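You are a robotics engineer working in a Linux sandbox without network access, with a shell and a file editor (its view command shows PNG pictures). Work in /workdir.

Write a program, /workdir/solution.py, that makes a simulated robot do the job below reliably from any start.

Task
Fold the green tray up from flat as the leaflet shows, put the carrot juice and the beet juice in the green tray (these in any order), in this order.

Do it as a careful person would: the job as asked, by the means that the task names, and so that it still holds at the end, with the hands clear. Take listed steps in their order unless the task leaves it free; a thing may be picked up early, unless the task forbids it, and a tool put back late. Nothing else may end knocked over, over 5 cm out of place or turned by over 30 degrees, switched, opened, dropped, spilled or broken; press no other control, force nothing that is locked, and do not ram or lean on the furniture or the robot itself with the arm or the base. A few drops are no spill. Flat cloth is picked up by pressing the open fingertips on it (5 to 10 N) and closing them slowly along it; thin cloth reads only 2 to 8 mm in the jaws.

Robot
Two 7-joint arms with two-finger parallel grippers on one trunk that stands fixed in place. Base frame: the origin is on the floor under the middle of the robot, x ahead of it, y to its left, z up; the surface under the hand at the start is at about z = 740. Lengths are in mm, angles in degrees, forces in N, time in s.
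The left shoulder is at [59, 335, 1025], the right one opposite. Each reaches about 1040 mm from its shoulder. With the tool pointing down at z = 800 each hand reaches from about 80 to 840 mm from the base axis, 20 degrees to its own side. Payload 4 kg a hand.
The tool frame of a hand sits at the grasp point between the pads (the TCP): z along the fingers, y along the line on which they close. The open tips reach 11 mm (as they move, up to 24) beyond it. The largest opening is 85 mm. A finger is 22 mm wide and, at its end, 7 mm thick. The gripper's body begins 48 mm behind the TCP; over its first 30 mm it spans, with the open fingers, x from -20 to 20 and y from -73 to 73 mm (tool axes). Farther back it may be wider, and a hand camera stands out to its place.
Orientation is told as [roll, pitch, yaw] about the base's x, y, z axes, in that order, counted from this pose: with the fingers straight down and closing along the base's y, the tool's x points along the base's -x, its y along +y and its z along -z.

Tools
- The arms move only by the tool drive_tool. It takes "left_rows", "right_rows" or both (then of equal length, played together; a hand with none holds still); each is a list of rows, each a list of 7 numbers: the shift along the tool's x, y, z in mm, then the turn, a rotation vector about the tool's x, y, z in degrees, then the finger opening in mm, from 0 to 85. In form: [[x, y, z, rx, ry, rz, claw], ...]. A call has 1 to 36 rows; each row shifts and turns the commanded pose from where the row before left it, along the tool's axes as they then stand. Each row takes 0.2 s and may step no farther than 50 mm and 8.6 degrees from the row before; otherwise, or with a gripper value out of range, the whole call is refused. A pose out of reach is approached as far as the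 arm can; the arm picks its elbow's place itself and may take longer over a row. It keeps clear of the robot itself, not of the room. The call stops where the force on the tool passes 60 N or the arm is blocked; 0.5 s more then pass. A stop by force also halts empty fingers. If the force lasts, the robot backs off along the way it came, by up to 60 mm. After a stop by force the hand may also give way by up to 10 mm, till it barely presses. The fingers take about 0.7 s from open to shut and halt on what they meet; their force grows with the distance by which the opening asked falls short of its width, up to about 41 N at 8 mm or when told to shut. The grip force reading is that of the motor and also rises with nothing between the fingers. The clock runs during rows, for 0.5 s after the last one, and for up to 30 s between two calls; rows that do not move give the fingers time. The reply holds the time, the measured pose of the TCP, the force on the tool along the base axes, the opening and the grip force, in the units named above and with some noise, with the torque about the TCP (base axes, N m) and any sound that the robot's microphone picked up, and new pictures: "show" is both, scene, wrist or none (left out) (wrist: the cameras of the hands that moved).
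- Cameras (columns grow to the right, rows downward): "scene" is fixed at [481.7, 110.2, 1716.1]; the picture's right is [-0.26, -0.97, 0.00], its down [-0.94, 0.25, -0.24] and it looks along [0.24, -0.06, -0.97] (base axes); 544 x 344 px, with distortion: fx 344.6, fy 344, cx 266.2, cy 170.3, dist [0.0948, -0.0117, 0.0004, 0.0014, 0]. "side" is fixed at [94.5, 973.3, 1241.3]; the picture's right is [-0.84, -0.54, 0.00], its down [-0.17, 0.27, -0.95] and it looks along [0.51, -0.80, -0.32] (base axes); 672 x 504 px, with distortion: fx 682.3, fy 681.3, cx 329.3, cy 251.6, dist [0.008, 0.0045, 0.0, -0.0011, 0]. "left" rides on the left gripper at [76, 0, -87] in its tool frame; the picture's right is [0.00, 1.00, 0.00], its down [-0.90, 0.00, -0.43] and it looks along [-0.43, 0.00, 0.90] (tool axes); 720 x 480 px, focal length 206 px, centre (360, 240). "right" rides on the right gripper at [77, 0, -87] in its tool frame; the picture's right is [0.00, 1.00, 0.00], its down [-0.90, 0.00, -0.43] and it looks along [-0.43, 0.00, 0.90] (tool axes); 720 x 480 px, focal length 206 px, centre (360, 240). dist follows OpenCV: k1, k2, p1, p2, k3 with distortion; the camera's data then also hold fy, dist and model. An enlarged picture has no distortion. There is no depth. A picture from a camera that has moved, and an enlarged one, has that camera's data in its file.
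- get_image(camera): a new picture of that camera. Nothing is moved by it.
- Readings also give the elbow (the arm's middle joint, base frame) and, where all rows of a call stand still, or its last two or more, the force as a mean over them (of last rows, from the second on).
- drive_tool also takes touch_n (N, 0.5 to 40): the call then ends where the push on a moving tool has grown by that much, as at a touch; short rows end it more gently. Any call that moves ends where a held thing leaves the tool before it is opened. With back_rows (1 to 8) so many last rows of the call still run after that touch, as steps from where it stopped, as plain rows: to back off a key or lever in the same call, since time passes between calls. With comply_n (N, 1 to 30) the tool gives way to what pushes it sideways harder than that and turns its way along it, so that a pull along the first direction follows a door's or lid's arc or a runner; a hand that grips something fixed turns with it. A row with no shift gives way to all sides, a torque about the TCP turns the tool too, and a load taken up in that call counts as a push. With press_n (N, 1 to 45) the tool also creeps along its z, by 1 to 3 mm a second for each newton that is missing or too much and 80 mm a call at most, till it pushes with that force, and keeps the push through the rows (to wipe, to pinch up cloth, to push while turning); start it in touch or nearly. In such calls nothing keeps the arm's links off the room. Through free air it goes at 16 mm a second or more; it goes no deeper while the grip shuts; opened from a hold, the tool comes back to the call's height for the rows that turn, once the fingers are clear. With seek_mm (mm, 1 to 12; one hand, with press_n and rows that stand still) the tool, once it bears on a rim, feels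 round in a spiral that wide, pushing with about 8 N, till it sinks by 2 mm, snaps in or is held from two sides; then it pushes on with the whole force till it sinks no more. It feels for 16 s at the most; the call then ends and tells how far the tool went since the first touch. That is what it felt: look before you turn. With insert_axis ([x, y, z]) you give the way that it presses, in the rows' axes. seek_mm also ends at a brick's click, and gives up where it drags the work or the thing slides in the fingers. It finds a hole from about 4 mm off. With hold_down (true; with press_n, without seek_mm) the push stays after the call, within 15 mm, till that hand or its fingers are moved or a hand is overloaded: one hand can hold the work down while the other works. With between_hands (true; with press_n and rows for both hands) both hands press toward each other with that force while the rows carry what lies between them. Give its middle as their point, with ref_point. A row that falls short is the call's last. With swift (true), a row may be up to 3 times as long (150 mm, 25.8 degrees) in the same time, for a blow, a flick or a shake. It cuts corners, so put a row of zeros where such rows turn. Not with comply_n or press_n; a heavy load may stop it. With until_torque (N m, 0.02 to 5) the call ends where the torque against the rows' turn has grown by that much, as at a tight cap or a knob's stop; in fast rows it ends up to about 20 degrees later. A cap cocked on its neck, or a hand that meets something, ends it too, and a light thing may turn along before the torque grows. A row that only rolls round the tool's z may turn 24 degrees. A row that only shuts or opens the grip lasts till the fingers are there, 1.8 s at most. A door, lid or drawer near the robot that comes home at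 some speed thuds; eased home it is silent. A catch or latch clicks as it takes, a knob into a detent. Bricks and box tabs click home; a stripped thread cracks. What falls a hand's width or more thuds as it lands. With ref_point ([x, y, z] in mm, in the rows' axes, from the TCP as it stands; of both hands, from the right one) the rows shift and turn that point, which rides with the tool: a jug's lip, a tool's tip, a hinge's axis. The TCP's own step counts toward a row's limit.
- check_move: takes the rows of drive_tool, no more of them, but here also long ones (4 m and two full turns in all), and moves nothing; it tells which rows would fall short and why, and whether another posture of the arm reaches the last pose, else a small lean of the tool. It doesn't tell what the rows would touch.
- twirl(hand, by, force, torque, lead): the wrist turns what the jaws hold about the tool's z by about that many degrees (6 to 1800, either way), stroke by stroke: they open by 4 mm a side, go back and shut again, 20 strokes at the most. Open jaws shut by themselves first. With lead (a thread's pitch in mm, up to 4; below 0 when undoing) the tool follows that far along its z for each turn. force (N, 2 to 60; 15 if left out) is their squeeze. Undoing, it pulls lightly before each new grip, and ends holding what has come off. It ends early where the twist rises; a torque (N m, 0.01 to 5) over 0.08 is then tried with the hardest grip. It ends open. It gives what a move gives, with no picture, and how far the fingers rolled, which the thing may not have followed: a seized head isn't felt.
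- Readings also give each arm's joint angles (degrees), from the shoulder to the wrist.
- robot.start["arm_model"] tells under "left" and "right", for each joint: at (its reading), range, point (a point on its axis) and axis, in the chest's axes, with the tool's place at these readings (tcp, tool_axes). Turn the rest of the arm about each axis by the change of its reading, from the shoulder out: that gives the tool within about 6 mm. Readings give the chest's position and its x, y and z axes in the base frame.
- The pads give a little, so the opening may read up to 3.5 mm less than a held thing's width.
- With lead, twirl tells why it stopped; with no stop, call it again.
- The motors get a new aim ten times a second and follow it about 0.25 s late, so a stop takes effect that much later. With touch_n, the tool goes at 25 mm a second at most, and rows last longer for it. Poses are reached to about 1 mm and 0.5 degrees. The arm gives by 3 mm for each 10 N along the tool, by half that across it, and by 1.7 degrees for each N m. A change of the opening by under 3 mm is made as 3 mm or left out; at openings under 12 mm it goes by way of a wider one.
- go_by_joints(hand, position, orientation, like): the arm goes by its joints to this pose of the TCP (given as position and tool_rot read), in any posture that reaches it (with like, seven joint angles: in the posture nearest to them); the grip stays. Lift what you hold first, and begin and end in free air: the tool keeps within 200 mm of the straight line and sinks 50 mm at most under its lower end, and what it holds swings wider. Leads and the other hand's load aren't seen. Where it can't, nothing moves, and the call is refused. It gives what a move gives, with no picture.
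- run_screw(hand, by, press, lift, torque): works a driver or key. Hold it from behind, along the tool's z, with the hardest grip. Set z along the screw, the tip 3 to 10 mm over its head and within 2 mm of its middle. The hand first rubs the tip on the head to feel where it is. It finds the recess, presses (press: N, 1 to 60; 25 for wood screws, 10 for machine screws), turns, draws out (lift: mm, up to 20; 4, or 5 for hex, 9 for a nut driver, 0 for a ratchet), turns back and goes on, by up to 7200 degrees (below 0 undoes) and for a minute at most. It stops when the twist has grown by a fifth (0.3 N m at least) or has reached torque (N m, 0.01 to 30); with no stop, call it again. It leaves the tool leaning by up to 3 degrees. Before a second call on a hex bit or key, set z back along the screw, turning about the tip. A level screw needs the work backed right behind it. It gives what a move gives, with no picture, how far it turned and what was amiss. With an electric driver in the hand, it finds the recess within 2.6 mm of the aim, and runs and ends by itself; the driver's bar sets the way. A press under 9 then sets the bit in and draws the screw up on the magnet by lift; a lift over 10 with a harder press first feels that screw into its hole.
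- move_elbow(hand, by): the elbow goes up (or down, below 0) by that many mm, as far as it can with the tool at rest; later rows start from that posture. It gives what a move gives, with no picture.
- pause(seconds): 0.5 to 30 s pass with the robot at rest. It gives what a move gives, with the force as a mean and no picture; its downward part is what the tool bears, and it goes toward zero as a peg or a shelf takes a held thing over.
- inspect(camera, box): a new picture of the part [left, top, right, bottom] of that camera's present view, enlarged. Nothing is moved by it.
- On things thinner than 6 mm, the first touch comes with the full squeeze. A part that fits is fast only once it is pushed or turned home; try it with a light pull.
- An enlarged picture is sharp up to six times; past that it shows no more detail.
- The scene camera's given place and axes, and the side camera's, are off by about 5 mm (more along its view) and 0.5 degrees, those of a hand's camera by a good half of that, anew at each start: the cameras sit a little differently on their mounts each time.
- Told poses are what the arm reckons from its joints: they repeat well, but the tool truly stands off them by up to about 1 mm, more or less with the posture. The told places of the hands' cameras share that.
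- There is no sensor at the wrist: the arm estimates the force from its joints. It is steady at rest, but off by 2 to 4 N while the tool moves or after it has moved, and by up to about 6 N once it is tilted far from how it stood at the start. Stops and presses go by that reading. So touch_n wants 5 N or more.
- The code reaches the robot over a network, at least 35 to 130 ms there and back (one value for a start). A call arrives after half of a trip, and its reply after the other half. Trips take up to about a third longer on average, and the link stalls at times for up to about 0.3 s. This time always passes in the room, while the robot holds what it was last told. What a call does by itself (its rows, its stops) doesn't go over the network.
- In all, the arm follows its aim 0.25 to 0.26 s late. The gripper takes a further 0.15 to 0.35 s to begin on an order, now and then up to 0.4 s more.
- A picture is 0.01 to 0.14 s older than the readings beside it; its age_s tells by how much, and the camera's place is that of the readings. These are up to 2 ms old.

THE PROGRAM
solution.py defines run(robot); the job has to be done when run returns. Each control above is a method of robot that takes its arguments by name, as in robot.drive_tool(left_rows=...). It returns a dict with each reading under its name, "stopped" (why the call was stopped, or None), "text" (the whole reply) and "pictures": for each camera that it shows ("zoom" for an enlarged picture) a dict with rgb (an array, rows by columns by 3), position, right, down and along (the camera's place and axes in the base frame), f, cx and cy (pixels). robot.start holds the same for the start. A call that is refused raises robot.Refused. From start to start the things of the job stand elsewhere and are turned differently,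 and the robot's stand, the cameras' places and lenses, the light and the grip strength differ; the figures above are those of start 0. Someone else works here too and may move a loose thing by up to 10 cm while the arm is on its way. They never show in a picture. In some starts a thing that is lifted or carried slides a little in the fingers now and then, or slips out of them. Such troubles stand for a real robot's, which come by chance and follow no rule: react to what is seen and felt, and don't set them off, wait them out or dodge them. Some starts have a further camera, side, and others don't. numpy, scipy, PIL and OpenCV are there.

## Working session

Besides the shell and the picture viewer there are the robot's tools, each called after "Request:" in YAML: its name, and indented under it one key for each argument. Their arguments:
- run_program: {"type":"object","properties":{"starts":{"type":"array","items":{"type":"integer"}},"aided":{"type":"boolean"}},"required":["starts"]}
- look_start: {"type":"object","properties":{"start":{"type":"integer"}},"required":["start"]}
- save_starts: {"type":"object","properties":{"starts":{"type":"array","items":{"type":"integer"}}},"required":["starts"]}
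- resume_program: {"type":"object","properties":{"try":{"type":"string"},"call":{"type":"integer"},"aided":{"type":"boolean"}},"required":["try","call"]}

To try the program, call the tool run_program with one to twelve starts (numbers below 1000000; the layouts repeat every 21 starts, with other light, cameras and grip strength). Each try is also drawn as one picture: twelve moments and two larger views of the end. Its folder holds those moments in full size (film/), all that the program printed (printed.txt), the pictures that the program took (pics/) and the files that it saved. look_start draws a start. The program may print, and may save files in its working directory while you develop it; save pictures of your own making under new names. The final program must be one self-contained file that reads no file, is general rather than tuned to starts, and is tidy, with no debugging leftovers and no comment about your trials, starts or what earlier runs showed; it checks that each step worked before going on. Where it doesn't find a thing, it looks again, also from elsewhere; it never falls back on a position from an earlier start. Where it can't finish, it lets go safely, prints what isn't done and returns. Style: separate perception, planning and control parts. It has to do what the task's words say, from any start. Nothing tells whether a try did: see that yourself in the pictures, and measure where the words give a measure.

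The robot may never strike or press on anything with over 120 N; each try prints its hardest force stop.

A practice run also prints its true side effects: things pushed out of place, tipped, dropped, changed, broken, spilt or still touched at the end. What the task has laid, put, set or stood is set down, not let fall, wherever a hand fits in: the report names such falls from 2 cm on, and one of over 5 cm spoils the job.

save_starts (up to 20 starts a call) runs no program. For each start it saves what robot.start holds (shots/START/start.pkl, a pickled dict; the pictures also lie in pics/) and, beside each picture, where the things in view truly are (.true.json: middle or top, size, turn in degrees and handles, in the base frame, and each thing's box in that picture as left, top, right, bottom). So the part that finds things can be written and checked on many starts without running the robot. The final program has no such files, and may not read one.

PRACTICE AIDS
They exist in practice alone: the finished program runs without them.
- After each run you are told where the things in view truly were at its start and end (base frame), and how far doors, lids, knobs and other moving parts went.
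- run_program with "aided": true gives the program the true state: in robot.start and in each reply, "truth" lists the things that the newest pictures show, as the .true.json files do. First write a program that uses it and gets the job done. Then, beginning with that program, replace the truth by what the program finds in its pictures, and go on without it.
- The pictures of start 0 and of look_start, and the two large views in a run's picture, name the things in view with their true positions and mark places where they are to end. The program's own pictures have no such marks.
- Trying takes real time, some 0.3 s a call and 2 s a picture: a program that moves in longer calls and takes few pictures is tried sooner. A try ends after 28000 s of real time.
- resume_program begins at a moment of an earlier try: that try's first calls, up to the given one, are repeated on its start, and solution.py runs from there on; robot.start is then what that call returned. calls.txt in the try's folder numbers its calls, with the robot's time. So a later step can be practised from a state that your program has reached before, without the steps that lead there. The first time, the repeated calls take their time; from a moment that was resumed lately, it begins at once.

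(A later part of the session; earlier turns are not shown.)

Request:
resume_program:
  try: "059_start45"
  call: 398
  aided: true

```text
start 45: the program ran to its end; ended at 771 s after 40 calls; force stops 0; side effects: none; picture: runs/060_start45/film.png
truly, at the start (base frame, mm): green tray middle [623.0, 99.0, 741.0], turned 95.0 degrees; carrot juice middle [794.0, 194.0, 806.0], turned -31.0 degrees; green tray inside top [619.0, 99.0, 742.0], turned 95.0 degrees; beet juice middle [860.0, 27.0, 806.0], turned 107.0 degrees; green tray right inner wall middle [608.0, 272.0, 741.0], turned to -0.0 degrees (shut 90.0, open 0.0); juicing bowl middle [640.0, -229.0, 776.0], turned 0.0 degrees; green tray right wall top middle [611.0, 244.0, 741.0], turned to -0.0 degrees (shut 90.0, open 0.0); green tray right back ear middle [533.0, 205.0, 741.0], turned to -0.0 degrees (shut 90.0, open 0.0); green tray right outer wall middle [613.0, 216.0, 741.0], turned to 0.0 degrees (shut 90.0, open 0.0); wiper cage middle [575.0, -363.0, 765.0], turned -90.0 degrees; green tray left inner wall middle [637.0, -73.0, 741.0], turned to -0.0 degrees (shut 90.0, open 0.0); green tray left back ear middle [552.0, -20.0, 741.0], turned to 0.0 degrees (shut 90.0, open 0.0); green tray left wall top middle [635.0, -46.0, 741.0], turned to -0.0 degrees (shut 90.0, open 0.0); green tray right front ear middle [694.0, 218.0, 741.0], turned to -0.0 degrees (shut 90.0, open 0.0); green tray left outer wall middle [633.0, -17.0, 741.0], turned to 0.0 degrees (shut 90.0, open 0.0); cone strainer middle [706.0, -362.0, 768.0], turned -90.0 degrees
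truly, at the end (base frame, mm): green tray middle [554.0, 78.0, 741.0], turned 90.0 degrees; carrot juice middle [554.0, 120.0, 808.0], turned 132.0 degrees; green tray inside top [550.0, 78.0, 742.0], turned 90.0 degrees; beet juice middle [555.0, 31.0, 808.0], turned 112.0 degrees; wiper cage middle [575.0, -363.0, 765.0], turned -90.0 degrees; green tray right wall top middle [554.0, 167.0, 793.0], turned to 88.5 degrees (shut 90.0, open 0.0); green tray right outer wall middle [554.0, 169.0, 767.0], turned to 89.5 degrees (shut 90.0, open 0.0); green tray right inner wall middle [554.0, 164.0, 768.0], turned to 90.7 degrees (shut 90.0, open 0.0); green tray right front ear middle [585.0, 167.0, 765.0], turned to 89.5 degrees (shut 90.0, open 0.0); green tray back wall middle [498.0, 78.0, 767.0], turned to 90.6 degrees (shut 90.0, open 0.0); juicing bowl middle [640.0, -229.0, 776.0], turned 0.0 degrees; cone strainer middle [706.0, -362.0, 768.0], turned -90.0 degrees; motor base middle [615.0, -602.0, 822.0], turned -90.0 degrees; green tray front wall middle [610.0, 79.0, 767.0], turned to 89.9 degrees (shut 90.0, open 0.0); green tray left wall top middle [555.0, -10.0, 793.0], turned to 88.3 degrees (shut 90.0, open 0.0); juice beaker middle [735.0, -477.0, 788.0], turned -90.0 degrees
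truly, parts that move: green tray right inner wall turns from 90 (shut) to 0 (open) degrees: -0 at the start, -0 to 90.7 on the way, 90.7 at the end; green tray right wall top turns from 90 (shut) to 0 (open) degrees: -0 at the start, -0 to 88.5 on the way, 88.5 at the end; green tray right back ear turns from 90 (shut) to 0 (open) degrees: -0 at the start, -0 to 89.5 on the way, 89.5 at the end; green tray right outer wall turns from 90 (shut) to 0 (open) degrees: 0 at the start, 0 to 89.5 on the way, 89.5 at the end; green tray left inner wall turns from 90 (shut) to 0 (open) degrees: -0 at the start, -0 to 90.9 on the way, 90.9 at the end; green tray left back ear turns from 90 (shut) to 0 (open) degrees: 0 at the start, 0 to 89.5 on the way, 89.5 at the end; green tray left wall top turns from 90 (shut) to 0 (open) degrees: -0 at the start, -0 to 88.3 on the way, 88.3 at the end; green tray right front ear turns from 90 (shut) to 0 (open) degrees: -0 at the start, -0 to 89.5 on the way, 89.5 at the end
The tray is folded and holds both juices.
```

```bash
cd /workdir; cat runs/060_start45/log.txt | sed 's/np.float64//g; s/array//g' | cut -c1-150 | head -50
```

```text
[2|704]  bottle carrot True [683.8   5.5 771.2] LYING like 0.80 [14.8 -1.5] 66
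[2|704]  bottle beet True [554.8  30.  806.3]  like 0.71 [-0.2 -1. ] 0
[2|704]  tray 0.84 [552.9  78.3 -89.7] err[-1.1  0.3  0.3] FW=88/91 BW=88/90 LFE=90 LBE=90/90 LOW=90/90 LWT=87/88 LIW=92/91 RFE=90/90 RBE=90 ROW=90 RW
[3|704]  bottle carrot True [682.7   5.5 771.2] LYING like 0.83 [13.7 -1.5] 66
[3|704]  tray 0.82 [556.4  77.8 -89.8] err[ 2.4 -0.2  0.2]
[6|710]  bottle carrot True [681.2   5.5 779.6] LYING like 0.74 [12.2 -1.5] 66
[11|721]  bottle carrot True [671.4   9.3 787.8] LYING like 0.90 [2.4 2.3] 66
[11|721] pick carrot Grasp(hand='left', angle=(-25.0), lean=(45.0), camera=(-1.0))
[21|738]  feel False -8.1 [0.8, -0.4, -0.5]
[22|740]  grip 50.0 32.9
[29|750]  bottle carrot False [555.8 125.4 884.3]  like 0.51 [0.8 1.4] 2
[29|750]  tray 0.82 [553.4  77.9 -89.8] err[-0.6 -0.1  0.2] LFE=90/90 RBE=90/90 ROW=90/90 RIW=92/91
[31|750]  held [-1.1 -1.1  3. ] 2 50.0
[33|756]  feel True -1.7 [1.3, -0.5, 0.3]
[35|759]  placed [-47.   -0.    1.6]
[39|771]  bottle carrot True [554.3 118.9 807.9]  like 0.55 [ 0.3 -1.1] 0
[39|771]  tray 0.60 [557.1  77.7 -89.8] err[ 3.1 -0.3  0.2]
[39|771] PRINT The tray is folded and holds both juices.
[40|771] end [557.1  77.7 -89.8] err[ 3.1 -0.3  0.2] FW=88/91 BW=88/90 LFE=90/90 LBE=90/90 LOW=90/90 LWT=87/88 LIW=92/91 RFE=90/90 RBE=90/90 ROW=90/90
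```

```bash
cd /workdir; ls; ls dev; wc -l src/*.py; cat dev/build.sh
```

```text
dev
m.png
m_lay0.png
m_lay1.png
m_scene0.png
m_scene1.png
pics
runs
shots
solution.py
src
start0
build.sh
col.py
dbg.py
e1.py
e10.py
e11.py
e12.py
e2.py
e3.py
e4.py
e5.py
e6.py
e7.py
e8.py
e9.py
e_loop.py
e_over.py
e_press.py
e_top.py
f1.py
f2.py
f3.py
fake.py
final_047.py
kin.py
lay.py
ld.py
lg.sh
lib0.py
mk.sh
mont.py
oa.py
ob.py
oc.py
ol.py
old
ov.py
peek.py
rect.py
rs.py
s1.py
s2.py
s3.py
sub.py
t57.py
t_b.py
t_bot.py
t_plan.py
t_scene.py
t_track.py
tm.py
tw.py
  122 src/00_head.py
  260 src/10_models.py
  133 src/20_view.py
  172 src/21_tray.py
   77 src/22_table.py
   99 src/23_bottle.py
  107 src/24_eyes.py
  276 src/30_steps.py
  149 src/31_room.py
   74 src/32_bottles.py
  136 src/40_arms.py
  337 src/50_job.py
 1942 total
#!/bin/bash
# build.sh [final] : concatenates src (and the development wrapper) into solution.py
cd /workdir
python3 - "$@" <<'P'
import glob,sys
s='\n'.join(open(f).read() for f in sorted(glob.glob('src/*.py')))
if sys.argv[1:2]!=['final']: s+=open('dev/dbg.py').read()+'\n'+'\n'.join(sys.argv[1:])+'\n'
open('solution.py','w').write(s); compile(s,'solution.py','exec')
P
```

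```bash
cd /workdir; cat src/00_head.py src/10_models.py src/20_view.py
```

```text
"""Folds the green tray up from its flat blank and stands both juice bottles in it.

One hand presses the tray's floor on the table while the other folds: long walls, ears, then
each end rolled over the ears until its tabs catch.  Every step is checked in the pictures
against a model of the folded card and is repeated where it did not take.

Lengths are in mm, angles in degrees, forces in N.  The tray's own frame has u along its
length towards the robot's right, v across it away from the robot, and z up from the table.
"""
import re
from collections import namedtuple
from functools import partial
from itertools import product

import cv2
import numpy as np
from scipy.spatial.transform import Rotation

HANDS = ("left", "right")
U, V, Z = np.eye(3)


class GiveUp(Exception):
    """The job cannot be finished."""


class Setback(Exception):
    """A step did not go as planned and has to be begun again."""


# ======================================================================== geometry

def sin(degrees):
    return np.sin(np.radians(degrees))


def cos(degrees):
    return np.cos(np.radians(degrees))


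def dot(a, b):
    return (a * b).sum(-1)


def unit(v):
    return v / np.maximum(np.linalg.norm(v, axis=-1, keepdims=True), 1e-9)


def heading(degrees):
    return np.array([cos(degrees), sin(degrees), 0.0])


def azimuth(v):
    return np.degrees(np.arctan2(v[..., 1], v[..., 0]))


def angle_between(a, b):
    return np.degrees(np.arccos(np.clip(dot(a, b), -1, 1)))


def angle_about(a, b, axis):
    return np.degrees(np.arctan2(dot(np.cross(a, b), axis), dot(a, b)))


def turn(axis, degrees):
    """Rotation matrix, or a stack of them for an array of angles."""
    return Rotation.from_rotvec(np.multiply.outer(np.radians(degrees), unit(axis))).as_matrix()


def grid(*axes):
    return np.stack(np.meshgrid(*axes, indexing="ij"), -1).reshape(-1, len(axes)).astype(float)


def along_outline(polygon, spacing):
    """Evenly spread points on a closed polygon and the direction of the side each lies on."""
    points, directions = [], []
    for a, b in zip(polygon, np.roll(polygon, -1, 0)):
        count = int(round(np.linalg.norm(b - a) / spacing))
        points += [a + (b - a) * (i + 0.5) / count for i in range(count)]
        directions += [unit(b - a)] * count
    return np.reshape(points, (-1, 3)), np.reshape(directions, (-1, 3))


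def tool_axes(camera_side, lean_towards=U, lean=0.0):
    """Tool axes with the fingers down, the camera on the given side and the wrist leant over."""
    upright = np.column_stack([camera_side, np.cross(-Z, camera_side), -Z])
    return turn(np.cross(Z, lean_towards), lean) @ upright


FINGERS_DOWN = tool_axes(-U)


def axes_from_reading(roll_pitch_yaw):
    return Rotation.from_euler("xyz", roll_pitch_yaw, degrees=True).as_matrix() @ FINGERS_DOWN


def reading_from_axes(axes):
    return Rotation.from_matrix(axes @ FINGERS_DOWN.T).as_euler("xyz", degrees=True)


class Pose(namedtuple("Pose", "point axes opening")):
    def shifted(self, by):
        return self._replace(point=self.point + by)

    def drawn_back(self, by):
        return self.shifted(-by * self.axes[:, 2])

    def opened(self, opening):
        return self._replace(opening=opening)

    def at_least(self, height):
        return self.shifted(max(height - self.point[2], 0) * Z)

    def gap(self, other):
        """Distance and angle to another pose."""
        turned = Rotation.from_matrix(self.axes.T @ other.axes).magnitude()
        return np.linalg.norm(other.point - self.point), np.degrees(turned)

    def towards(self, other, share):
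        turned = Rotation.from_rotvec(share * Rotation.from_matrix(self.axes.T @ other.axes).as_rotvec())
        return Pose(self.point + share * (other.point - self.point), self.axes @ turned.as_matrix(), other.opening)


# ======================================================================== models

CARD = 1.6                      # thickness of the card
HALF_LENGTH, HALF_WIDTH = 90.5, 55.7
WALL = 51.5                     # height of a long wall
EAR_CREASE = 88.3
END_PANELS = {"outer": 51.9, "top": 4.5, "inner": 50.1}     # lengths of an end's walls and the strip between them
END_FLAP = sum(END_PANELS.values())
LOCKED_END = (89.5, 87.0, 92.0)     # the angles of their creases once the tabs are in the slots

Panel = namedtuple("Panel", "parent crease outward outline")


def blank_panels():
    """The panels of the flat blank, parents first, keyed by kind and side."""
    def shape(su, sv, corners):
        return np.array([[su * u, sv * v, 0.0] for u, v in corners])

    def both_halves(corners):
        return corners + [(u, -v) for u, v in reversed(corners)]

    floor = both_halves([(-HALF_LENGTH, HALF_WIDTH), (HALF_LENGTH, HALF_WIDTH)])
    panels = {"floor": Panel(None, None, None, shape(1, 1, floor))}
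    wall = [(-EAR_CREASE, HALF_WIDTH), (-EAR_CREASE, 107.2), (EAR_CREASE, 107.2), (EAR_CREASE, HALF_WIDTH)]
    ear = [(EAR_CREASE, 58.3), (EAR_CREASE, 106), (113, 104.5), (139.4, 90.5), (139.4, 62.3), (135.4, 58.3)]
    for sv in (-1, 1):
        panels["wall", sv] = Panel("floor", sv * HALF_WIDTH * V, sv * V, shape(1, sv, wall))
        for su in (-1, 1):
            panels["ear", su, sv] = Panel(("wall", sv), su * EAR_CREASE * U, su * U, shape(su, sv, ear))
    end = {"outer": [(HALF_LENGTH, 56.5), (142.4, 56.5)],
           "top": [(142.4, 54.5), (146.9, 54.5)],
           "inner": [(146.9, 53.3), (HALF_LENGTH + END_FLAP, 50.5)]}
    for su in (-1, 1):
        parent = "floor"
        for kind, corners in end.items():
            panels[kind, su] = Panel(parent, su * corners[0][0] * U, su * U, shape(su, 1, both_halves(corners)))
            parent = (kind, su)
    return panels


PANELS = blank_panels()
CREASES = [key for key in PANELS if key != "floor"]


def end_shape(end, outer, top, inner):
    return {("outer", end): outer, ("top", end): top, ("inner", end): inner}


def locked_shape(end):
    return end_shape(end, *LOCKED_END) | {("ear", end, side): 90.0 for side in (-1, 1)}


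class Tray:
    """Where the tray lies, how far each crease is folded and which ends have been pressed home."""

    def __init__(self, level, values):
        self.level = level
        self.values = dict.fromkeys(CREASES, 0.0) | {("seated", -1): False, ("seated", 1): False} | values

    def __getitem__(self, key):
        return self.values[key]

    def changed(self, values):
        return Tray(self.level, self.values | values)

    @property
    def place(self):
        return np.array([self["x"], self["y"], self["yaw"]])

    @property
    def origin(self):
        return np.array([self["x"], self["y"], self.level])

    @property
    def axes(self):
        return turn(Z, self["yaw"])

    def locked(self, end):
        return self["outer", end] > 80 and self["top", end] + self["inner", end] > 150

    def settled_creases(self):
        """The angles that the locked ends leave no doubt about."""
        ends = [end for end in (-1, 1) if self.locked(end)]
        walls = {("wall", side): 88.0 for side in (-1, 1)} if len(ends) == 2 else {}
        return walls | {key: angle for end in ends for key, angle in locked_shape(end).items()}

    def local(self, points):
        return (points - self.origin) @ self.axes

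    def to_base(self, pose):
        return Pose(self.origin + self.axes @ pose.point, self.axes @ pose.axes, pose.opening)

    def panel_frames(self):
        """For each panel the rotation and shift that take its flat outline to the base frame."""
        frames = {"floor": (self.axes, self.origin + CARD / 2 * Z)}
        for key in CREASES:
            panel = PANELS[key]
            axes, shift = frames[panel.parent]
            folded = axes @ turn(np.cross(panel.outward, Z), self[key])
            frames[key] = (folded, shift + (axes - folded) @ panel.crease)
        return frames

    def outlines(self):
        return [PANELS[key].outline @ axes.T + shift for key, (axes, shift) in self.panel_frames().items()]

    def rim(self, spacing=25.0):
        """Points round all panels, in the tray's frame."""
        points = np.vstack([np.vstack([o, along_outline(o, spacing)[0]]) for o in self.outlines()])
        return self.local(points)

    def distance(self, points):
        """Distance to the walls of the finished tray."""
        u, v, z = np.moveaxis(np.abs(self.local(points)), -1, 0)
        aside = np.abs(np.maximum(u - (HALF_LENGTH - 2), v - HALF_WIDTH)) - 3
        return np.hypot(aside.clip(0), (z - WALL - CARD).clip(0))

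    def holds(self, bottle):
        u, v, _ = np.abs(self.local(bottle.foot))
        return bottle.upright and u < HALF_LENGTH - 20 and v < HALF_WIDTH - 18


JUICES = ("carrot", "beet")
BOTTLE_RADIUS, BOTTLE_HEIGHT = 26.0, 132.0
BOTTLE_PARTS = {"body": ((0, 24.5), (3, 26), (84, 26)),        # rings as height and radius
                "shoulder": ((84, 26), (93, 26), (116, 16)),
                "cap": ((118, 18.5), (132, 18.5))}


class Bottle(namedtuple("Bottle", "foot axis")):
    @classmethod
    def standing(cls, level, x, y):
        return cls(np.array([x, y, level]), Z)

    @classmethod
    def lying(cls, level, x, y, direction, rise=0.0):
        """Flat on the table, or propped on something with its cap end risen by an angle."""
        rise = np.clip(rise, -50, 70)
        axis = cos(rise) * heading(direction) + sin(rise) * Z
        afloat = cls(np.array([x, y, 0]) - axis * BOTTLE_HEIGHT / 2, axis)
        return cls(afloat.foot + (level - afloat.level) * Z, axis)

    @property
    def upright(self):
        return self.axis[2] > 0.99

    @property
    def level(self):
        """The height of its lowest point."""
        return self.foot[2] + min(height * self.axis[2] - radius * np.hypot(*self.axis[:2])
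                                  for rings in BOTTLE_PARTS.values() for height, radius in rings)

    @property
    def middle(self):
        return self.foot + self.axis * BOTTLE_HEIGHT / 2

    def sides(self, angles):
        """Directions square to the axis; for a lying bottle, angle 0 is straight up."""
        return turn(self.axis, angles) @ unit(np.cross(self.axis, np.cross(U if self.upright else Z, self.axis)))

    def surfaces(self):
        """Points on each part."""
        ring = self.sides(np.arange(0, 360, 20))
        return {part: np.vstack([self.foot + height * self.axis + radius * ring for height, radius in rings])
                for part, rings in BOTTLE_PARTS.items()}

    def distance(self, points):
        along = (points - self.middle) @ self.axis
        radial = np.linalg.norm(points - self.middle - along[..., None] * self.axis, axis=-1) - BOTTLE_RADIUS
        axial = np.abs(along) - BOTTLE_HEIGHT / 2
        return np.hypot(radial.clip(0), axial.clip(0)) + np.maximum(radial, axial).clip(None, 0)


PAD_HALF_WIDTH, PAD_THICKNESS = 11.0, 7.0


def finger_reach(opening):
    """How far the fingertips stand beyond the tool's centre: the fingers swing on links."""
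    link, shut = 57.15, sin(-6)
    return 24 - link * (np.sqrt(1 - shut ** 2) - np.sqrt(1 - (shut + opening / 2 / link) ** 2))


def tips_at(point, axes, opening):
    """The pose that puts the middle between the fingertips at a point."""
    return Pose(point - finger_reach(opening) * axes[:, 2], axes, opening)


def camera_point(pose):
    return pose.point + pose.axes @ [76, 0, -87]


def hand_spheres(pose):
    """Centres and radii of spheres that cover fingers, camera and wrist."""
    tip, half = finger_reach(pose.opening), pose.opening / 2
    spheres = [(0, 0, -70, 28), (0, 0, -108, 42), (0, 0, -155, 48), (0, 0, -205, 48), (0, 0, -255, 48),
               (0, 0, -305, 52), (84, 0, -98, 27), (55, 0, -114, 13)]
    for side in (-1, 1):
        spheres += [(0, side * (half + 3), tip - 9, 11), (0, side * (half + 4), tip - 28, 12),
                    (0, side * (0.85 * half + 20), tip - 54, 17), (0, side * (46 + 0.22 * half), -60, 20),
                    (62, side * 20, -168, 31)]
    spheres = np.array(spheres, float)
    return pose.point[..., None, :] + spheres[:, :3] @ np.swapaxes(pose.axes, -1, -2), spheres[:, 3]


SHOULDER = np.array([60.0, 333.0, 1025.0])      # of the left arm; the right one is its mirror image
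UPPER_ARM, FOREARM, WRIST_TO_TOOL = 421.0, 314.0, 309.5
JOINT_LIMITS = np.array([175, 126, 175, 145, 175, 117, 175.0])
MIRROR = {"left": np.ones(3), "right": np.array([1.0, -1.0, 1.0])}


def arm_posture(hand, pose, swivel):
    """Joint angles for a pose with the elbow swung outwards by swivel, and the reach to spare."""
    mirror = MIRROR[hand]
    y, z = pose.axes[..., 1] * mirror * mirror[1], pose.axes[..., 2] * mirror
    wrist = pose.point * mirror - WRIST_TO_TOOL * z - SHOULDER
    distance = np.linalg.norm(wrist, axis=-1, keepdims=True)
    line, length = wrist / distance, np.minimum(distance, UPPER_ARM + FOREARM - 0.5)
    ahead = (UPPER_ARM ** 2 - FOREARM ** 2 + length ** 2) / (2 * length)
    up = unit(Z - line * line[..., 2:])
    aside = np.sqrt(np.maximum(UPPER_ARM ** 2 - ahead ** 2, 0))
    elbow = ahead * line + aside * (cos(swivel) * up + sin(swivel) * np.cross(up, line))
    upper, fore = unit(elbow), unit(length * line - elbow)
    axis2, axis4, axis6 = unit(np.cross(Z, upper)), unit(np.cross(upper, fore)), unit(np.cross(fore, z))
    joints = [-azimuth(upper), angle_between(upper, Z), angle_about(axis2, axis4, upper), angle_between(upper, fore),
              angle_about(axis4, axis6, fore), angle_between(fore, z), angle_about(axis6, -y, z)]
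    return np.stack(joints, -1), UPPER_ARM + FOREARM - distance[..., 0]


def other_hand(hand):
    return HANDS[hand == "left"]


def parking_pose(hand, opening=0.0):
    """Where an idle hand waits, out of the other's way and of the scene camera's view."""
    return Pose([410, 330, 1020] * MIRROR[hand], tool_axes(heading(-135) * MIRROR[hand]), opening)


def distance_to_parked(hand, points):
    """Distance to a column round a parked hand and its wrist."""
    x, y, z = np.moveaxis(points - parking_pose(hand).point, -1, 0)
    return np.sqrt(x ** 2 + y ** 2 + (z - 85).clip(None, 0) ** 2) - 120


def measured_pose(reading, hand):
    return Pose(np.array(reading[hand + "_position"], float), axes_from_reading(reading[hand + "_tool_rot"]),
                float(np.clip(reading[hand + "_opening"], 0, 85)))


def robot_spheres(reading):
    """Spheres that cover both arms as they stand in a reading."""
    centres, radii = [], []
    for hand in HANDS:
        pose = measured_pose(reading, hand)
        elbow, wrist = np.array(reading[hand + "_elbow"]), pose.point - WRIST_TO_TOOL * pose.axes[:, 2]
        arm = np.vstack([np.linspace(wrist, elbow, 8), np.linspace(elbow, SHOULDER * MIRROR[hand], 9)])
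        spheres, sizes = hand_spheres(pose)
        centres += [spheres, arm]
        radii += [sizes, np.full(len(arm), 68.0)]
    return np.vstack(centres), np.concatenate(radii)


# ======================================================================== perception: pictures

SUBPIXEL = 4        # binary places of the coordinates handed to OpenCV's drawing functions


def fixed_point(pixels):
    return np.round(np.clip(pixels, -9000, 9000) * 2 ** SUBPIXEL).astype(np.int32)


def sample(image, pixels, outside=0.0):
    """Bilinear look-up at an array of pixel positions (rows x columns x 2)."""
    return cv2.remap(image, pixels.astype(np.float32), None, cv2.INTER_LINEAR, borderValue=outside)


class Camera:
    """What has been learnt about one camera: its mounting error and its colour cast."""

    def __init__(self, name):
        self.name = name
        self.mount = np.zeros(6)    # shift along and turn about the camera's own axes
        self.mount_spread = (3, 3, 6, 0.3, 0.3, 0.3) if name in HANDS else (5, 5, 12, 0.5, 0.5, 0.5)
        self.cast = np.zeros(3)     # added to the logarithms of red, green and blue


class View:
    """One picture with its camera, its colour features and the part that the robot may cover."""

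    def __init__(self, camera, picture, reading):
        self.camera, self.picture = camera, picture
        self.told_axes = np.column_stack([picture[k] for k in ("right", "down", "along")])
        rgb = picture["rgb"].astype(np.float32)
        self.shape = rgb.shape[:2]
        self.contrast = rgb[..., 1] - rgb[..., 0]
        self.logs = np.log(cv2.GaussianBlur(rgb, (0, 0), 0.7) + 5)
        self.covered = self.sphere_mask(*robot_spheres(reading))
        self.hidden = self.covered.copy()       # by the robot or by a bottle
        self.classify()

    def classify(self):
        """Rates each pixel from -1 (not the card) to 1 (the card); 0 where it may be hidden."""
        self.red, self.green, self.blue = np.moveaxis(self.logs + self.camera.cast.astype(np.float32), -1, 0)
        greenness = np.clip((self.green - self.red - 0.11) / 0.14, -1, 1)
        self.woody = (self.red - self.blue > 0.3) & (self.red > np.log(90))
        self.card = np.where(self.hidden & ~self.woody, np.where(greenness > 0.6, greenness, 0), greenness)

    @property
    def position(self):
        return self.picture["position"] + self.told_axes @ self.camera.mount[:3]

    def project(self, points):
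        """Pixel positions and depths of points, with the camera's mounting error taken out."""
        axes = self.told_axes @ Rotation.from_rotvec(self.camera.mount[3:], degrees=True).as_matrix()
        local = (points - self.position) @ axes
        depth = np.maximum(local[..., 2], 5.0)
        x, y = local[..., 0] / depth, local[..., 1] / depth
        if self.picture.get("dist") is not None:
            k1, k2, p1, p2, k3 = self.picture["dist"]
            r2 = np.minimum(x * x + y * y, 2.0)
            gain = 1 + r2 * (k1 + r2 * (k2 + r2 * k3))
            x, y = (x * gain + 2 * p1 * x * y + p2 * (r2 + 2 * x * x),
                    y * gain + p1 * (r2 + 2 * y * y) + 2 * p2 * x * y)
        column = self.picture["cx"] + self.picture["f"] * x
        row = self.picture["cy"] + self.picture.get("fy", self.picture["f"]) * y
        return np.stack([column, row], -1) - 0.5, local[..., 2]

    def pixels(self, points):
        return self.project(points)[0]

    def sphere_mask(self, centres, radii):
        mask = np.zeros(self.shape, np.uint8)
        for centre, radius in zip(centres, radii + 3):
            ray = centre - self.position
            distance = np.linalg.norm(ray)
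            if distance < 1.2 * radius:
                continue
            rim = turn(ray, np.arange(0, 360, 24)) @ unit(np.cross(ray, [0.3, 0.5, 0.1]))
            pixels, depth = self.project(centre + rim * radius / np.sqrt(1 - (radius / distance) ** 2))
            if depth.min() > 5:
                cv2.fillConvexPoly(mask, fixed_point(pixels), 1, shift=SUBPIXEL)
        return mask > 0


def pattern_search(score, start, steps, rounds):
    """Climbs a score one coordinate at a time, halving the steps whenever none helps."""
    best, steps = np.array(start, float), np.array(steps, float)
    best_score = score(best)
    for _ in range(rounds):
        for _ in range(12):
            before = best_score
            for change in np.vstack([np.diag(steps), -np.diag(steps)]):
                value = score(best + change)
                if value > best_score:
                    best, best_score = best + change, value
            if best_score == before:
                break
        steps = steps / 2
    return best, best_score


class Chart:
    """A square grid of cells on the table's plane."""

    LOW, SIZE = np.array([100.0, -700.0]), np.array([1100.0, 1400.0])

    def __init__(self, level, cell):
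        self.cell = cell
        self.shape = tuple((self.SIZE / cell).astype(int))
        cells = grid(np.arange(self.shape[0]), np.arange(self.shape[1])).reshape(*self.shape, 2)
        self.points = np.dstack([self.LOW + cells * cell, np.full(self.shape, level)])

    def cells(self, points):
        """Column and row of points."""
        return ((points[..., :2] - self.LOW) / self.cell)[..., ::-1]

    def lay(self, view, image, outside=0.0):
        pixels, depth = view.project(self.points)
        return np.where(depth > 20, sample(image.astype(np.float32), pixels, outside), outside).astype(np.float32)

    def read(self, image, points):
        column, row = np.moveaxis(np.round(self.cells(points)).astype(int), -1, 0)
        return image[np.clip(row, 0, self.shape[0] - 1), np.clip(column, 0, self.shape[1] - 1)]

    def draw(self, polygons):
        mask = np.zeros(self.shape, np.uint8)
        for polygon in polygons:
            cv2.fillConvexPoly(mask, fixed_point(self.cells(polygon)), 1, shift=SUBPIXEL)
        return mask


def disc(radius):
    return cv2.getStructuringElement(cv2.MORPH_ELLIPSE, (2 * radius + 1, 2 * radius + 1))
```

```bash
cd /workdir; cat src/21_tray.py src/22_table.py src/23_bottle.py src/24_eyes.py
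```

```text
# ======================================================================== perception: the tray

PLACE = ("x", "y", "yaw")
CARD_GREEN = (0.40, 0.36)       # log ratios of green to red and to blue in neutral light
EDGE_SAMPLES = {key: along_outline(panel.outline, 5.0) for key, panel in PANELS.items()}


def facing_frames(view, tray):
    """Panel frames moved to the card's face that looks at the camera."""
    eye, frames = view.position, {}
    for key, (axes, shift) in tray.panel_frames().items():
        frames[key] = (axes, shift + CARD / 2 * np.sign((eye - shift) @ axes[:, 2]) * axes[:, 2])
    return frames


def tray_silhouette(view, tray):
    outlines = [PANELS[key].outline @ axes.T + shift for key, (axes, shift) in facing_frames(view, tray).items()]
    pixels = fixed_point(view.pixels(np.vstack(outlines)))
    mask = np.zeros(view.shape, np.uint8)
    for polygon in np.split(pixels, np.cumsum([len(o) for o in outlines])[:-1]):
        cv2.fillConvexPoly(mask, polygon, 1, shift=SUBPIXEL)
    return mask


def overlap(views, tray):
    """Green pixels less other pixels inside the tray's silhouette."""
    total = 0.0
    for view in views:
        mask = tray_silhouette(view, tray)
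        total += cv2.mean(view.card, mask)[0] * cv2.countNonZero(mask)
    return total


def agreement(views, tray):
    """From -1 to 1: how green the silhouette is and how little green lies right round it."""
    inside, around = [], []
    for view in views:
        mask = tray_silhouette(view, tray)
        distance = np.linalg.norm(view.position - tray.origin - WALL * Z)
        slack = int(np.clip(3.5 * view.picture["f"] / distance, 2, 10))
        band = cv2.dilate(mask, disc(slack + 4)) > cv2.dilate(mask, disc(slack))
        inside.append(view.card[(cv2.erode(mask, disc(1)) > 0) & ~view.hidden])
        around.append(view.card[band & ~view.hidden])
    inside, around = np.concatenate(inside), np.concatenate(around)
    return min(inside.mean(), (1 - around.clip(0).mean() * 3)) if min(len(inside), len(around)) > 100 else -1.0


def search_tray(views, tray):
    """Finds the tray, folded as given, anywhere on the table."""
    chart = Chart(tray.level, 4.0)
    green = sum(chart.lay(view, view.card) for view in views)
    best, half = (-np.inf, None), 58
    middle = chart.points[half, half]
    for yaw in np.arange(tray["yaw"] - 90, tray["yaw"] + 90, 4.0):
        shape = chart.draw(tray.changed({"x": middle[0], "y": middle[1], "yaw": yaw}).outlines())
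        shape = shape[:2 * half + 1, :2 * half + 1].astype(np.float32)
        border = cv2.dilate(shape, disc(5)) - shape
        match = cv2.filter2D(green, -1, shape / shape.sum() - border / border.sum(), borderType=cv2.BORDER_CONSTANT)
        _, value, _, (column, row) = cv2.minMaxLoc(match)
        if value > best[0]:
            best = (value, (*chart.points[row, column, :2], yaw))
    return fit_silhouette(views, tray.changed(dict(zip(PLACE, best[1]))), dict.fromkeys(PLACE, 4.0))


def fit_silhouette(views, tray, steps):
    """Adjusts the named values, in steps of the given sizes, till the silhouette fits best."""
    def with_values(values):
        return tray.changed(dict(zip(steps, values)))

    start = [tray[key] for key in steps]
    return with_values(pattern_search(lambda v: overlap(views, with_values(v)), start, list(steps.values()), 3)[0])


def choose_outcomes(views, tray, outcomes):
    """From each list of possible crease angles takes what fits best; in a tie, what is nearest."""
    for choices in outcomes:
        scores = np.array([overlap(views, tray.changed(choice)) for choice in choices])
        changes = np.array([sum(abs(angle - tray[key]) for key, angle in choice.items()) for choice in choices])
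        tray = tray.changed(choices[(scores - changes * np.ptp(scores) / 2000).argmax()])
    return tray


def edge_points(view, tray, nudge=0.0):
    """Pixel positions of the sample points on all panels' edges, moved along the edges by nudge."""
    frames = facing_frames(view, tray)
    return view.pixels(np.vstack([(points + nudge * directions) @ frames[key][0].T + frames[key][1]
                                  for key, (points, directions) in EDGE_SAMPLES.items()]))


def edge_trust(view, tray):
    """A weight for each edge sample: on a panel seen edge-on, the brown cut edge hides where the green ends."""
    frames = tray.panel_frames()
    facing = [np.abs(unit(points @ frames[key][0].T + frames[key][1] - view.position) @ frames[key][0][:, 2])
              for key, (points, _) in EDGE_SAMPLES.items()]
    return 0.3 * np.clip(np.concatenate(facing) / 0.6, 0.2, 1) ** 2


def find_edges(view, tray, search):
    """Which edge samples lie on the silhouette, their normals, and where the green really ends."""
    pixels = edge_points(view, tray)
    normals = unit(edge_points(view, tray, 1.0) - pixels)[:, ::-1] * [1, -1]
    offsets = np.arange(-search - 2, search + 2.1, 0.5)
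    mask = tray_silhouette(view, tray).astype(np.float32)
    ends = sample(mask, pixels[:, None] + np.array([-2.5, 2.5])[:, None] * normals[:, None])
    normals = normals * np.where(ends[:, :1] >= ends[:, 1:], 1, -1)
    lines = pixels[:, None] + offsets[:, None] * normals[:, None]
    free = sample(view.hidden.astype(np.float32), lines, 1.0).max(1) == 0
    card, contrast = sample(view.card, lines), sample(view.contrast, lines)
    drop = card[:, :-8] - card[:, 8:] - 0.02 * np.abs(offsets[4:-4])
    window = drop.argmax(1)[:, None] + np.arange(9)
    profile = np.take_along_axis(contrast, window, 1)
    green, other = profile[:, :2].mean(1), profile[:, -2:].mean(1)
    share = np.clip((profile - other[:, None]) / np.maximum(green - other, 1)[:, None], 0, 1)
    found = offsets[window[:, 0]] + 0.5 * (share.sum(1) - 0.5)
    keep = free & (np.abs(ends[:, 0] - ends[:, 1]) > 0.9) & (drop.max(1) > 1.0) & (green - other > 8)
    return keep, normals[keep], (pixels + found[:, None] * normals)[keep]


def fit_edges(views, tray, spreads, cameras=()):
    """Least-squares fit of the outline to the green edges.

    spreads names the tray's values to adjust and how far each may be off; the mounts of the
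    given cameras are adjusted as well.
    """
    prior = np.array([tray[key] for key in spreads] + [0.0] * 6 * len(cameras))
    spread = np.array(list(spreads.values()) + [s for camera in cameras for s in camera.mount_spread])
    values = np.concatenate([prior[:len(spreads)], *[camera.mount for camera in cameras]])

    def apply(values):
        for camera, mount in zip(cameras, values[len(spreads):].reshape(-1, 6)):
            camera.mount = mount
        return tray.changed(dict(zip(spreads, values)))

    for search in (7, 5, 3, 2):
        edges = [find_edges(view, apply(values), search) for view in views]

        def misses(values):
            state = apply(values)
            return np.concatenate([dot(edge_points(view, state)[keep] - found, normals)
                                   for view, (keep, normals, found) in zip(views, edges)])

        trust = np.concatenate([edge_trust(view, apply(values))[keep] for view, (keep, _, _) in zip(views, edges)])
        miss = misses(values)
        slopes = np.column_stack([(misses(values + 0.05 * e) - miss) / 0.05 for e in np.eye(len(values))])
        change = np.zeros(len(values))
        for _ in range(4):
            weight = trust / (1 + ((miss + slopes @ change) / (0.3 * search)) ** 2)
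            change = -np.linalg.solve(slopes.T @ (slopes * weight[:, None]) + np.diag(spread ** -2),
                                      slopes.T @ (miss * weight) + (values - prior) / spread ** 2)
        values = values + change
    return apply(values)


def refit_tray(views, tray, outcomes=()):
    """Fits place and creases anew; creases named in outcomes may have changed by any amount."""
    tray = fit_silhouette(views, choose_outcomes(views, tray, outcomes), dict.fromkeys(PLACE, 2.0))
    tray = choose_outcomes(views, tray, outcomes)
    settled, loose = tray.settled_creases(), [key for choices in outcomes for key in choices[0]]
    spreads = {key: 8.0 if key in loose else 3.0 for key in CREASES
               if key not in settled and (key in loose or tray[key])}
    return fit_edges(views, tray.changed(settled), dict.fromkeys(PLACE, 5.0) | spreads)


def balance_colours(view, tray):
    """Learns a camera's colour cast from the green of the card."""
    inside = (cv2.erode(tray_silhouette(view, tray), disc(2)) > 0) & ~view.hidden & (view.card > -0.5)
    if inside.sum() > 300:
        red, green, blue = np.median(view.logs[inside], 0)
        view.camera.cast = np.clip([green - red - CARD_GREEN[0], 0, green - blue - CARD_GREEN[1]], -0.25, 0.25)
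        view.classify()


# ======================================================================== perception: the table

class Table:
    """The table's top and what stands on it, from a view of the scene camera and some of the hands."""

    def __init__(self, view, hand_views, tray):
        self.level = tray.level
        self.chart = chart = Chart(tray.level, 3.0)
        self.view = view
        card = cv2.dilate(chart.lay(view, tray_silhouette(view, tray)).astype(np.uint8), disc(3))
        seen = chart.lay(view, view.covered, 1.0) == 0
        wood = self.wood_like(seen & (cv2.dilate(card, disc(10)) > card))
        wood = cv2.morphologyEx(wood.astype(np.uint8), cv2.MORPH_OPEN, disc(3))
        _, labels = cv2.connectedComponents(wood | card)
        wood[labels != chart.read(labels, tray.origin)] = 0
        self.edges = self.near_edges([view, *hand_views], cv2.dilate(wood, disc(4)) > card, tray)
        far = np.linalg.norm(chart.points - tray.origin, axis=-1) > 260
        self.things = (self.inside(chart.points) > 12) & (wood == 0) & (card == 0) & (seen | far)
        self.leave_out([])

    def wood_like(self, beside):
        """Cells of the colour that prevails beside the tray."""
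        view = self.view
        warmth, tint, red = (cv2.GaussianBlur(self.chart.lay(view, image), (0, 0), 1.0) for image in
                             (view.red - view.blue, view.red + view.blue - 2 * view.green, view.logs[..., 0]))
        usual = np.percentile(warmth[beside], 60)
        bright = red > np.median(red[beside]) - 0.1
        slack = np.select([red > np.log(245), bright], [0.22, 0.16], 0.075)     # glare makes wood look paler
        return (warmth > usual - slack) & (warmth < usual + 0.25) & (np.abs(tint - np.median(tint[beside])) < 0.12)

    def colour_steps(self, view, region):
        """The cells of a region at which a view's colour changes abruptly, and the direction of that change."""
        colour = np.dstack([cv2.medianBlur(self.chart.lay(view, image), 5)
                            for image in (view.red, view.green, 2 * (view.red - view.blue))])
        slopes = np.stack(np.gradient(cv2.GaussianBlur(colour, (0, 0), 1.0), axis=(0, 1)), -1)
        sizes = np.linalg.norm(slopes, axis=-1)
        size = sizes.max(-1)
        seen = cv2.dilate(self.chart.lay(view, view.covered, 1.0), disc(4)) == 0
        steep = region & seen & (size > 0.025) & (size > 0.7 * cv2.dilate(size, disc(2)))
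        return self.chart.points[steep], azimuth(slopes[steep][np.arange(steep.sum()), sizes[steep].argmax(-1)])

    def near_edges(self, views, region, tray):
        """Outward normal and offset of the two edges that meet in the corner nearest the robot.

        They are the straight colour steps that all views agree on; what lies on the floor shifts from view to view.
        """
        points, directions = map(np.concatenate, zip(*[self.colour_steps(view, region) for view in views]))

        def edge(direction):
            offsets = points[np.abs(sin(directions - direction)) < 0.2] @ heading(direction)
            bins = (tray.outlines()[0] @ heading(direction)).max() + np.arange(0, 600)
            support = (1 - np.abs(offsets - bins[:, None]) / 5).clip(0).sum(1)
            return support.max(), heading(direction), bins[support.argmax()]

        front = max(np.arange(150, 240, 0.5), key=lambda a: edge(a)[0] + edge(a - 90)[0])
        return [edge(front)[1:], edge(front - 90)[1:]]

    def leave_out(self, bottles):
        """Works out the distance to the things without these bottles, which are tracked by themselves."""
        mask = np.zeros(self.view.shape, np.uint8)
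        for bottle in bottles:
            part, drawing = draw_bottle(self.view, bottle)
            mask[part] |= drawing
        self.things &= cv2.dilate(self.chart.lay(self.view, mask > 0), disc(5)) == 0
        things = cv2.morphologyEx(self.things.astype(np.uint8), cv2.MORPH_OPEN, disc(2))
        outside, inside = (cv2.distanceTransform(m, cv2.DIST_L2, 5) for m in (1 - things, things))
        self.distances = (outside - inside) * self.chart.cell

    def inside(self, points):
        """How far points lie within the table's near edges."""
        return np.minimum(*[offset - points @ normal for normal, offset in self.edges])

    def distance(self, points):
        """Distance to the things, taken to be 80 mm high at their rims and to rise steeply to 280 mm."""
        aside, height = self.chart.read(self.distances, points), points[..., 2] - self.level
        return np.maximum(np.maximum(aside, height - 280), (height - 80 + 2 * aside) / np.sqrt(5))

# ======================================================================== perception: the bottles

def ramp(values, start, end):
    return np.clip((values - start) / (end - start), 0, 1)


def draw_bottle(view, bottle):
    """The part of a picture round a bottle, and in it the bottle's parts numbered from 1."""
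    parts = [(label, *view.project(points)) for label, points in enumerate(bottle.surfaces().values(), 1)]
    size = np.array(view.shape[::-1])
    pixels = np.vstack([pixels for _, pixels, _ in parts])
    low = np.clip(pixels.min(0) - 8, 0, size - 1).astype(int)
    high = np.clip(pixels.max(0) + 8, low + 1, size).astype(int)
    drawing = np.zeros((high - low)[::-1], np.uint8)
    seen_from_foot = (view.position - bottle.middle) @ bottle.axis < 0
    for label, pixels, depth in parts[::-1] if seen_from_foot else parts:
        if depth.min() > 20:
            cv2.fillConvexPoly(drawing, cv2.convexHull(fixed_point(pixels - low)), label, shift=SUBPIXEL)
    return np.s_[low[1]:high[1], low[0]:high[0]], drawing


class BottleView:
    """How well each pixel of a view suits the parts of one juice bottle."""

    def __init__(self, view, juice):
        self.view = view
        redness, yellowness = view.red - view.green, view.green - view.blue
        hue = ramp(yellowness, 0.45, 0.65) if juice == "carrot" else ramp(yellowness, 0.2, 0.0)
        self.juice = self.shoulder = ramp(redness, 0.3, 0.48) * hue
        if juice == "beet":         # seen at a slant, the dark shoulder mirrors the table and looks dull
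            dull = ramp(redness, 0.1, 0.2) * ramp(redness - yellowness, -0.1, 0.04) * ramp(redness, 0.7, 0.5)
            self.shoulder = np.maximum(self.juice, 0.7 * dull)
        self.white = ramp(view.red - view.blue, 0.34, 0.22) * ramp(abs(redness), 0.2, 0.1) * ramp(view.green, 4.3, 4.7)
        self.known = ~view.covered | view.woody | (self.juice > 0.5)
        # The body carries a label and mirrors the table, so only juice counts there.
        self.suits = [self.known * suit for suit in
                      (self.juice, 2 * self.shoulder - 1, 1.2 * self.white - 0.7 - 1.3 * self.juice)]

    def overlap(self, bottle):
        part, drawing = draw_bottle(self.view, bottle)
        return sum(suit[part][drawing == label].sum() for label, suit in enumerate(self.suits, 1))

    def likeness(self, bottle):
        """Up to 1: juice in the shoulder, a white cap and neither round them; None if out of sight."""
        part, drawing = draw_bottle(self.view, bottle)
        shoulder, cap = ((drawing == label) & self.known[part] for label in (2, 3))
        around = (cv2.dilate(drawing, disc(6)) > 0) & (cv2.dilate(drawing, disc(2)) == 0)
        if min(shoulder.sum(), cap.sum()) < 25 or (shoulder | cap).sum() < 0.6 * (drawing >= 2).sum():
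            return None
        shaded = not bottle.upright and self.view.camera.name in HANDS      # the cap lies in the hand's shadow
        inside = min(1.3 * self.shoulder[part][shoulder].mean(), 0.7 + shaded / 2 + self.suits[2][part][cap].mean(), 1)
        return inside - 2.5 * self.shoulder[part][around].mean() - 0.5 * self.white[part][around].mean()


def likeness(sights, bottle):
    values = [value for value in (sight.likeness(bottle) for sight in sights) if value is not None]
    return sum(values) / (len(values) + 0.2)


def fit_bottle(sights, bottle, step=6.0):
    """Moves a standing or lying bottle till it fits the pictures best."""
    build, start = partial(Bottle.standing, bottle.level), bottle.middle[:2]
    if not bottle.upright:
        build = partial(Bottle.lying, bottle.level)
        start = (*start, azimuth(bottle.axis), 90 - angle_between(bottle.axis, Z))
    best, _ = pattern_search(lambda v: sum(s.overlap(build(*v)) for s in sights), start, [step] * len(start), 4)
    return build(*best)


def juice_patches(sights, table, heights):
    """Middles of the patches of the juice's colour, taken to be at these heights over the table."""
    middles = []
    for height, sight in product(heights, sights):
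        chart = Chart(table.level + height, 4.0)
        near = (table.inside(chart.points) > -20) & (np.linalg.norm(chart.points[..., :2], axis=-1) < 1080)
        patches = cv2.dilate(((chart.lay(sight.view, sight.shoulder) > 0.5) & near).astype(np.uint8), disc(2))
        _, _, sizes, centres = cv2.connectedComponentsWithStats(patches)
        for size, (column, row) in zip(sizes[1:, cv2.CC_STAT_AREA] * chart.cell ** 2, centres[1:]):
            middle = chart.points[int(row), int(column), :2]
            if 700 < size < 16000 and all(np.linalg.norm(middle - other) > 20 for other in middles):
                middles.append(middle)
    return middles


def search_bottle(sights, table, upright):
    """The likeliest standing or lying bottle on the table, or None."""
    found = []
    for middle in juice_patches(sights, table, (92, 60) if upright else (35,)):
        if upright:
            guesses = [Bottle.standing(table.level, *(middle + shift)) for shift in grid([-14, 0, 14], [-14, 0, 14])]
        else:
            guesses = [Bottle.lying(table.level, *(middle + shift * heading(direction)[:2]), direction, rise)
                       for direction, shift, rise in grid(np.arange(0, 360, 20), [-25, 5, 45], [0, 30])]
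        guess = max(guesses, key=lambda bottle: sum(sight.overlap(bottle) for sight in sights))
        if likeness(sights, guess) > -0.1:
            found.append(fit_bottle(sights, guess))
    best = max(found, key=partial(likeness, sights), default=None)
    return best if best and likeness(sights, best) > 0.35 else None

# ======================================================================== perception: keeping track

STATED_LEVEL = 740.0        # the table's rough height; it is felt for before the work begins


class Eyes:
    """Takes the pictures and keeps what is known of table, tray and bottles."""

    def __init__(self, robot, arms):
        self.robot, self.arms = robot, arms
        self.cameras = {name: Camera(name) for name in ("scene", *HANDS)}
        self.tray = Tray(STATED_LEVEL, {"x": 0.0, "y": 0.0, "yaw": -90.0})
        self.table = None
        self.bottles = {}
        self.scene = None

    def obstacles(self, but=None):
        return [self.table] + [bottle for juice, bottle in self.bottles.items() if juice != but]

    def view(self, name):
        view = View(self.cameras[name], self.robot.get_image(camera=name)["pictures"][name], self.arms.reading)
        if name == "scene":
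            self.scene = view
        return view

    def close_up(self):
        """The scene camera's picture, enlarged round the tray and the bottles."""
        blank = Tray(self.tray.level, dict(zip(PLACE, self.tray.place)))
        points = blank.outlines() + [points for b in self.bottles.values() for points in b.surfaces().values()]
        pixels, size = self.scene.pixels(np.vstack(points)), np.array(self.scene.shape[::-1])
        extent = size * min(((np.ptp(pixels, axis=0) + 30) / size).max(), 1)
        low = np.clip((pixels.min(0) + pixels.max(0) - extent) / 2, 0, size - extent)
        reply = self.robot.inspect(camera="scene", box=[int(value) for value in (*low, *(low + extent))])
        return View(self.cameras["scene"], reply["pictures"]["zoom"], self.arms.reading)

    def find_blank(self, views):
        """Searches for the flat blank in views of different cameras, whose mounts are not yet known."""
        tray = search_tray(views, self.tray.changed({"yaw": -90.0}))
        for view in views:
            balance_colours(view, tray)
        for _ in range(2):
            tray = fit_edges(views, tray, dict.fromkeys(PLACE, 10.0), [view.camera for view in views])
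        found = agreement(views, tray) > 0.6
        self.forget_mounts()
        if found:
            self.tray = tray
        return found

    def forget_mounts(self):
        for camera in self.cameras.values():
            camera.mount = np.zeros(6)

    def calibrate(self, views, least_agreement):
        """Learns the cameras' mounting errors from views of the blank; False if they disagree."""
        hand_views = [view for view in views if view.camera.name in HANDS]
        tray = fit_silhouette(hand_views, self.tray, dict.fromkeys(PLACE, 4.0))
        for _ in range(2):
            tray = fit_edges(hand_views, tray, dict.fromkeys(PLACE, 20.0), [self.cameras[hand] for hand in HANDS])
        for view in views:
            if view not in hand_views:
                apparent = fit_silhouette([view], tray, dict.fromkeys(PLACE, 4.0))
                view.camera.mount[:3] += view.told_axes.T @ (tray.origin - apparent.origin)
            balance_colours(view, tray)
        tray = fit_edges(views, tray, dict.fromkeys(PLACE, 20.0), list(self.cameras.values()))
        if min(agreement([view], tray) for view in views) < least_agreement:
            self.forget_mounts()
            return False
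        self.tray = tray
        return True

    def map_table(self, views):
        self.table = Table(self.view("scene"), [view for view in views if view.camera.name in HANDS], self.tray)
        self.track_bottles([self.scene])

    def track_bottles(self, views, but=None):
        """Refits each bottle, searching where it is not as it was; returns those that were seen."""
        seen = []
        for juice in (juice for juice in JUICES if juice != but):
            sights, known = [BottleView(view, juice) for view in views], self.bottles.get(juice)
            if known and all(sight.likeness(known) is None for sight in sights):
                continue
            found = [fit_bottle(sights, known, 3.0)] if known else []
            if not found or likeness(sights, found[0]) < 0.5:
                found += [search_bottle(sights, self.table, upright) for upright in (True, False)]
            best = max(filter(None, found), key=lambda b: likeness(sights, b) + 0.15 * b.upright, default=None)
            if best and likeness(sights, best) > 0.3:
                if not known:
                    self.table.leave_out([best])
                self.bottles[juice] = best
                seen.append(juice)
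        return seen

    def track_tray(self, views, outcomes=()):
        """Refits the tray, searching if it is not where it was; False if it was not recognised."""
        for view in views:
            for bottle in self.bottles.values():
                part, drawing = draw_bottle(view, bottle)
                view.hidden[part] |= cv2.dilate(drawing, disc(4)) > 0
            view.classify()
        tray = refit_tray(views, self.tray, outcomes)
        if agreement(views, tray) < 0.8:
            tray = max(tray, refit_tray(views, search_tray(views, self.tray), outcomes), key=partial(agreement, views))
        found = agreement(views, tray) > 0.5
        if found:
            self.tray = tray
        return found
```

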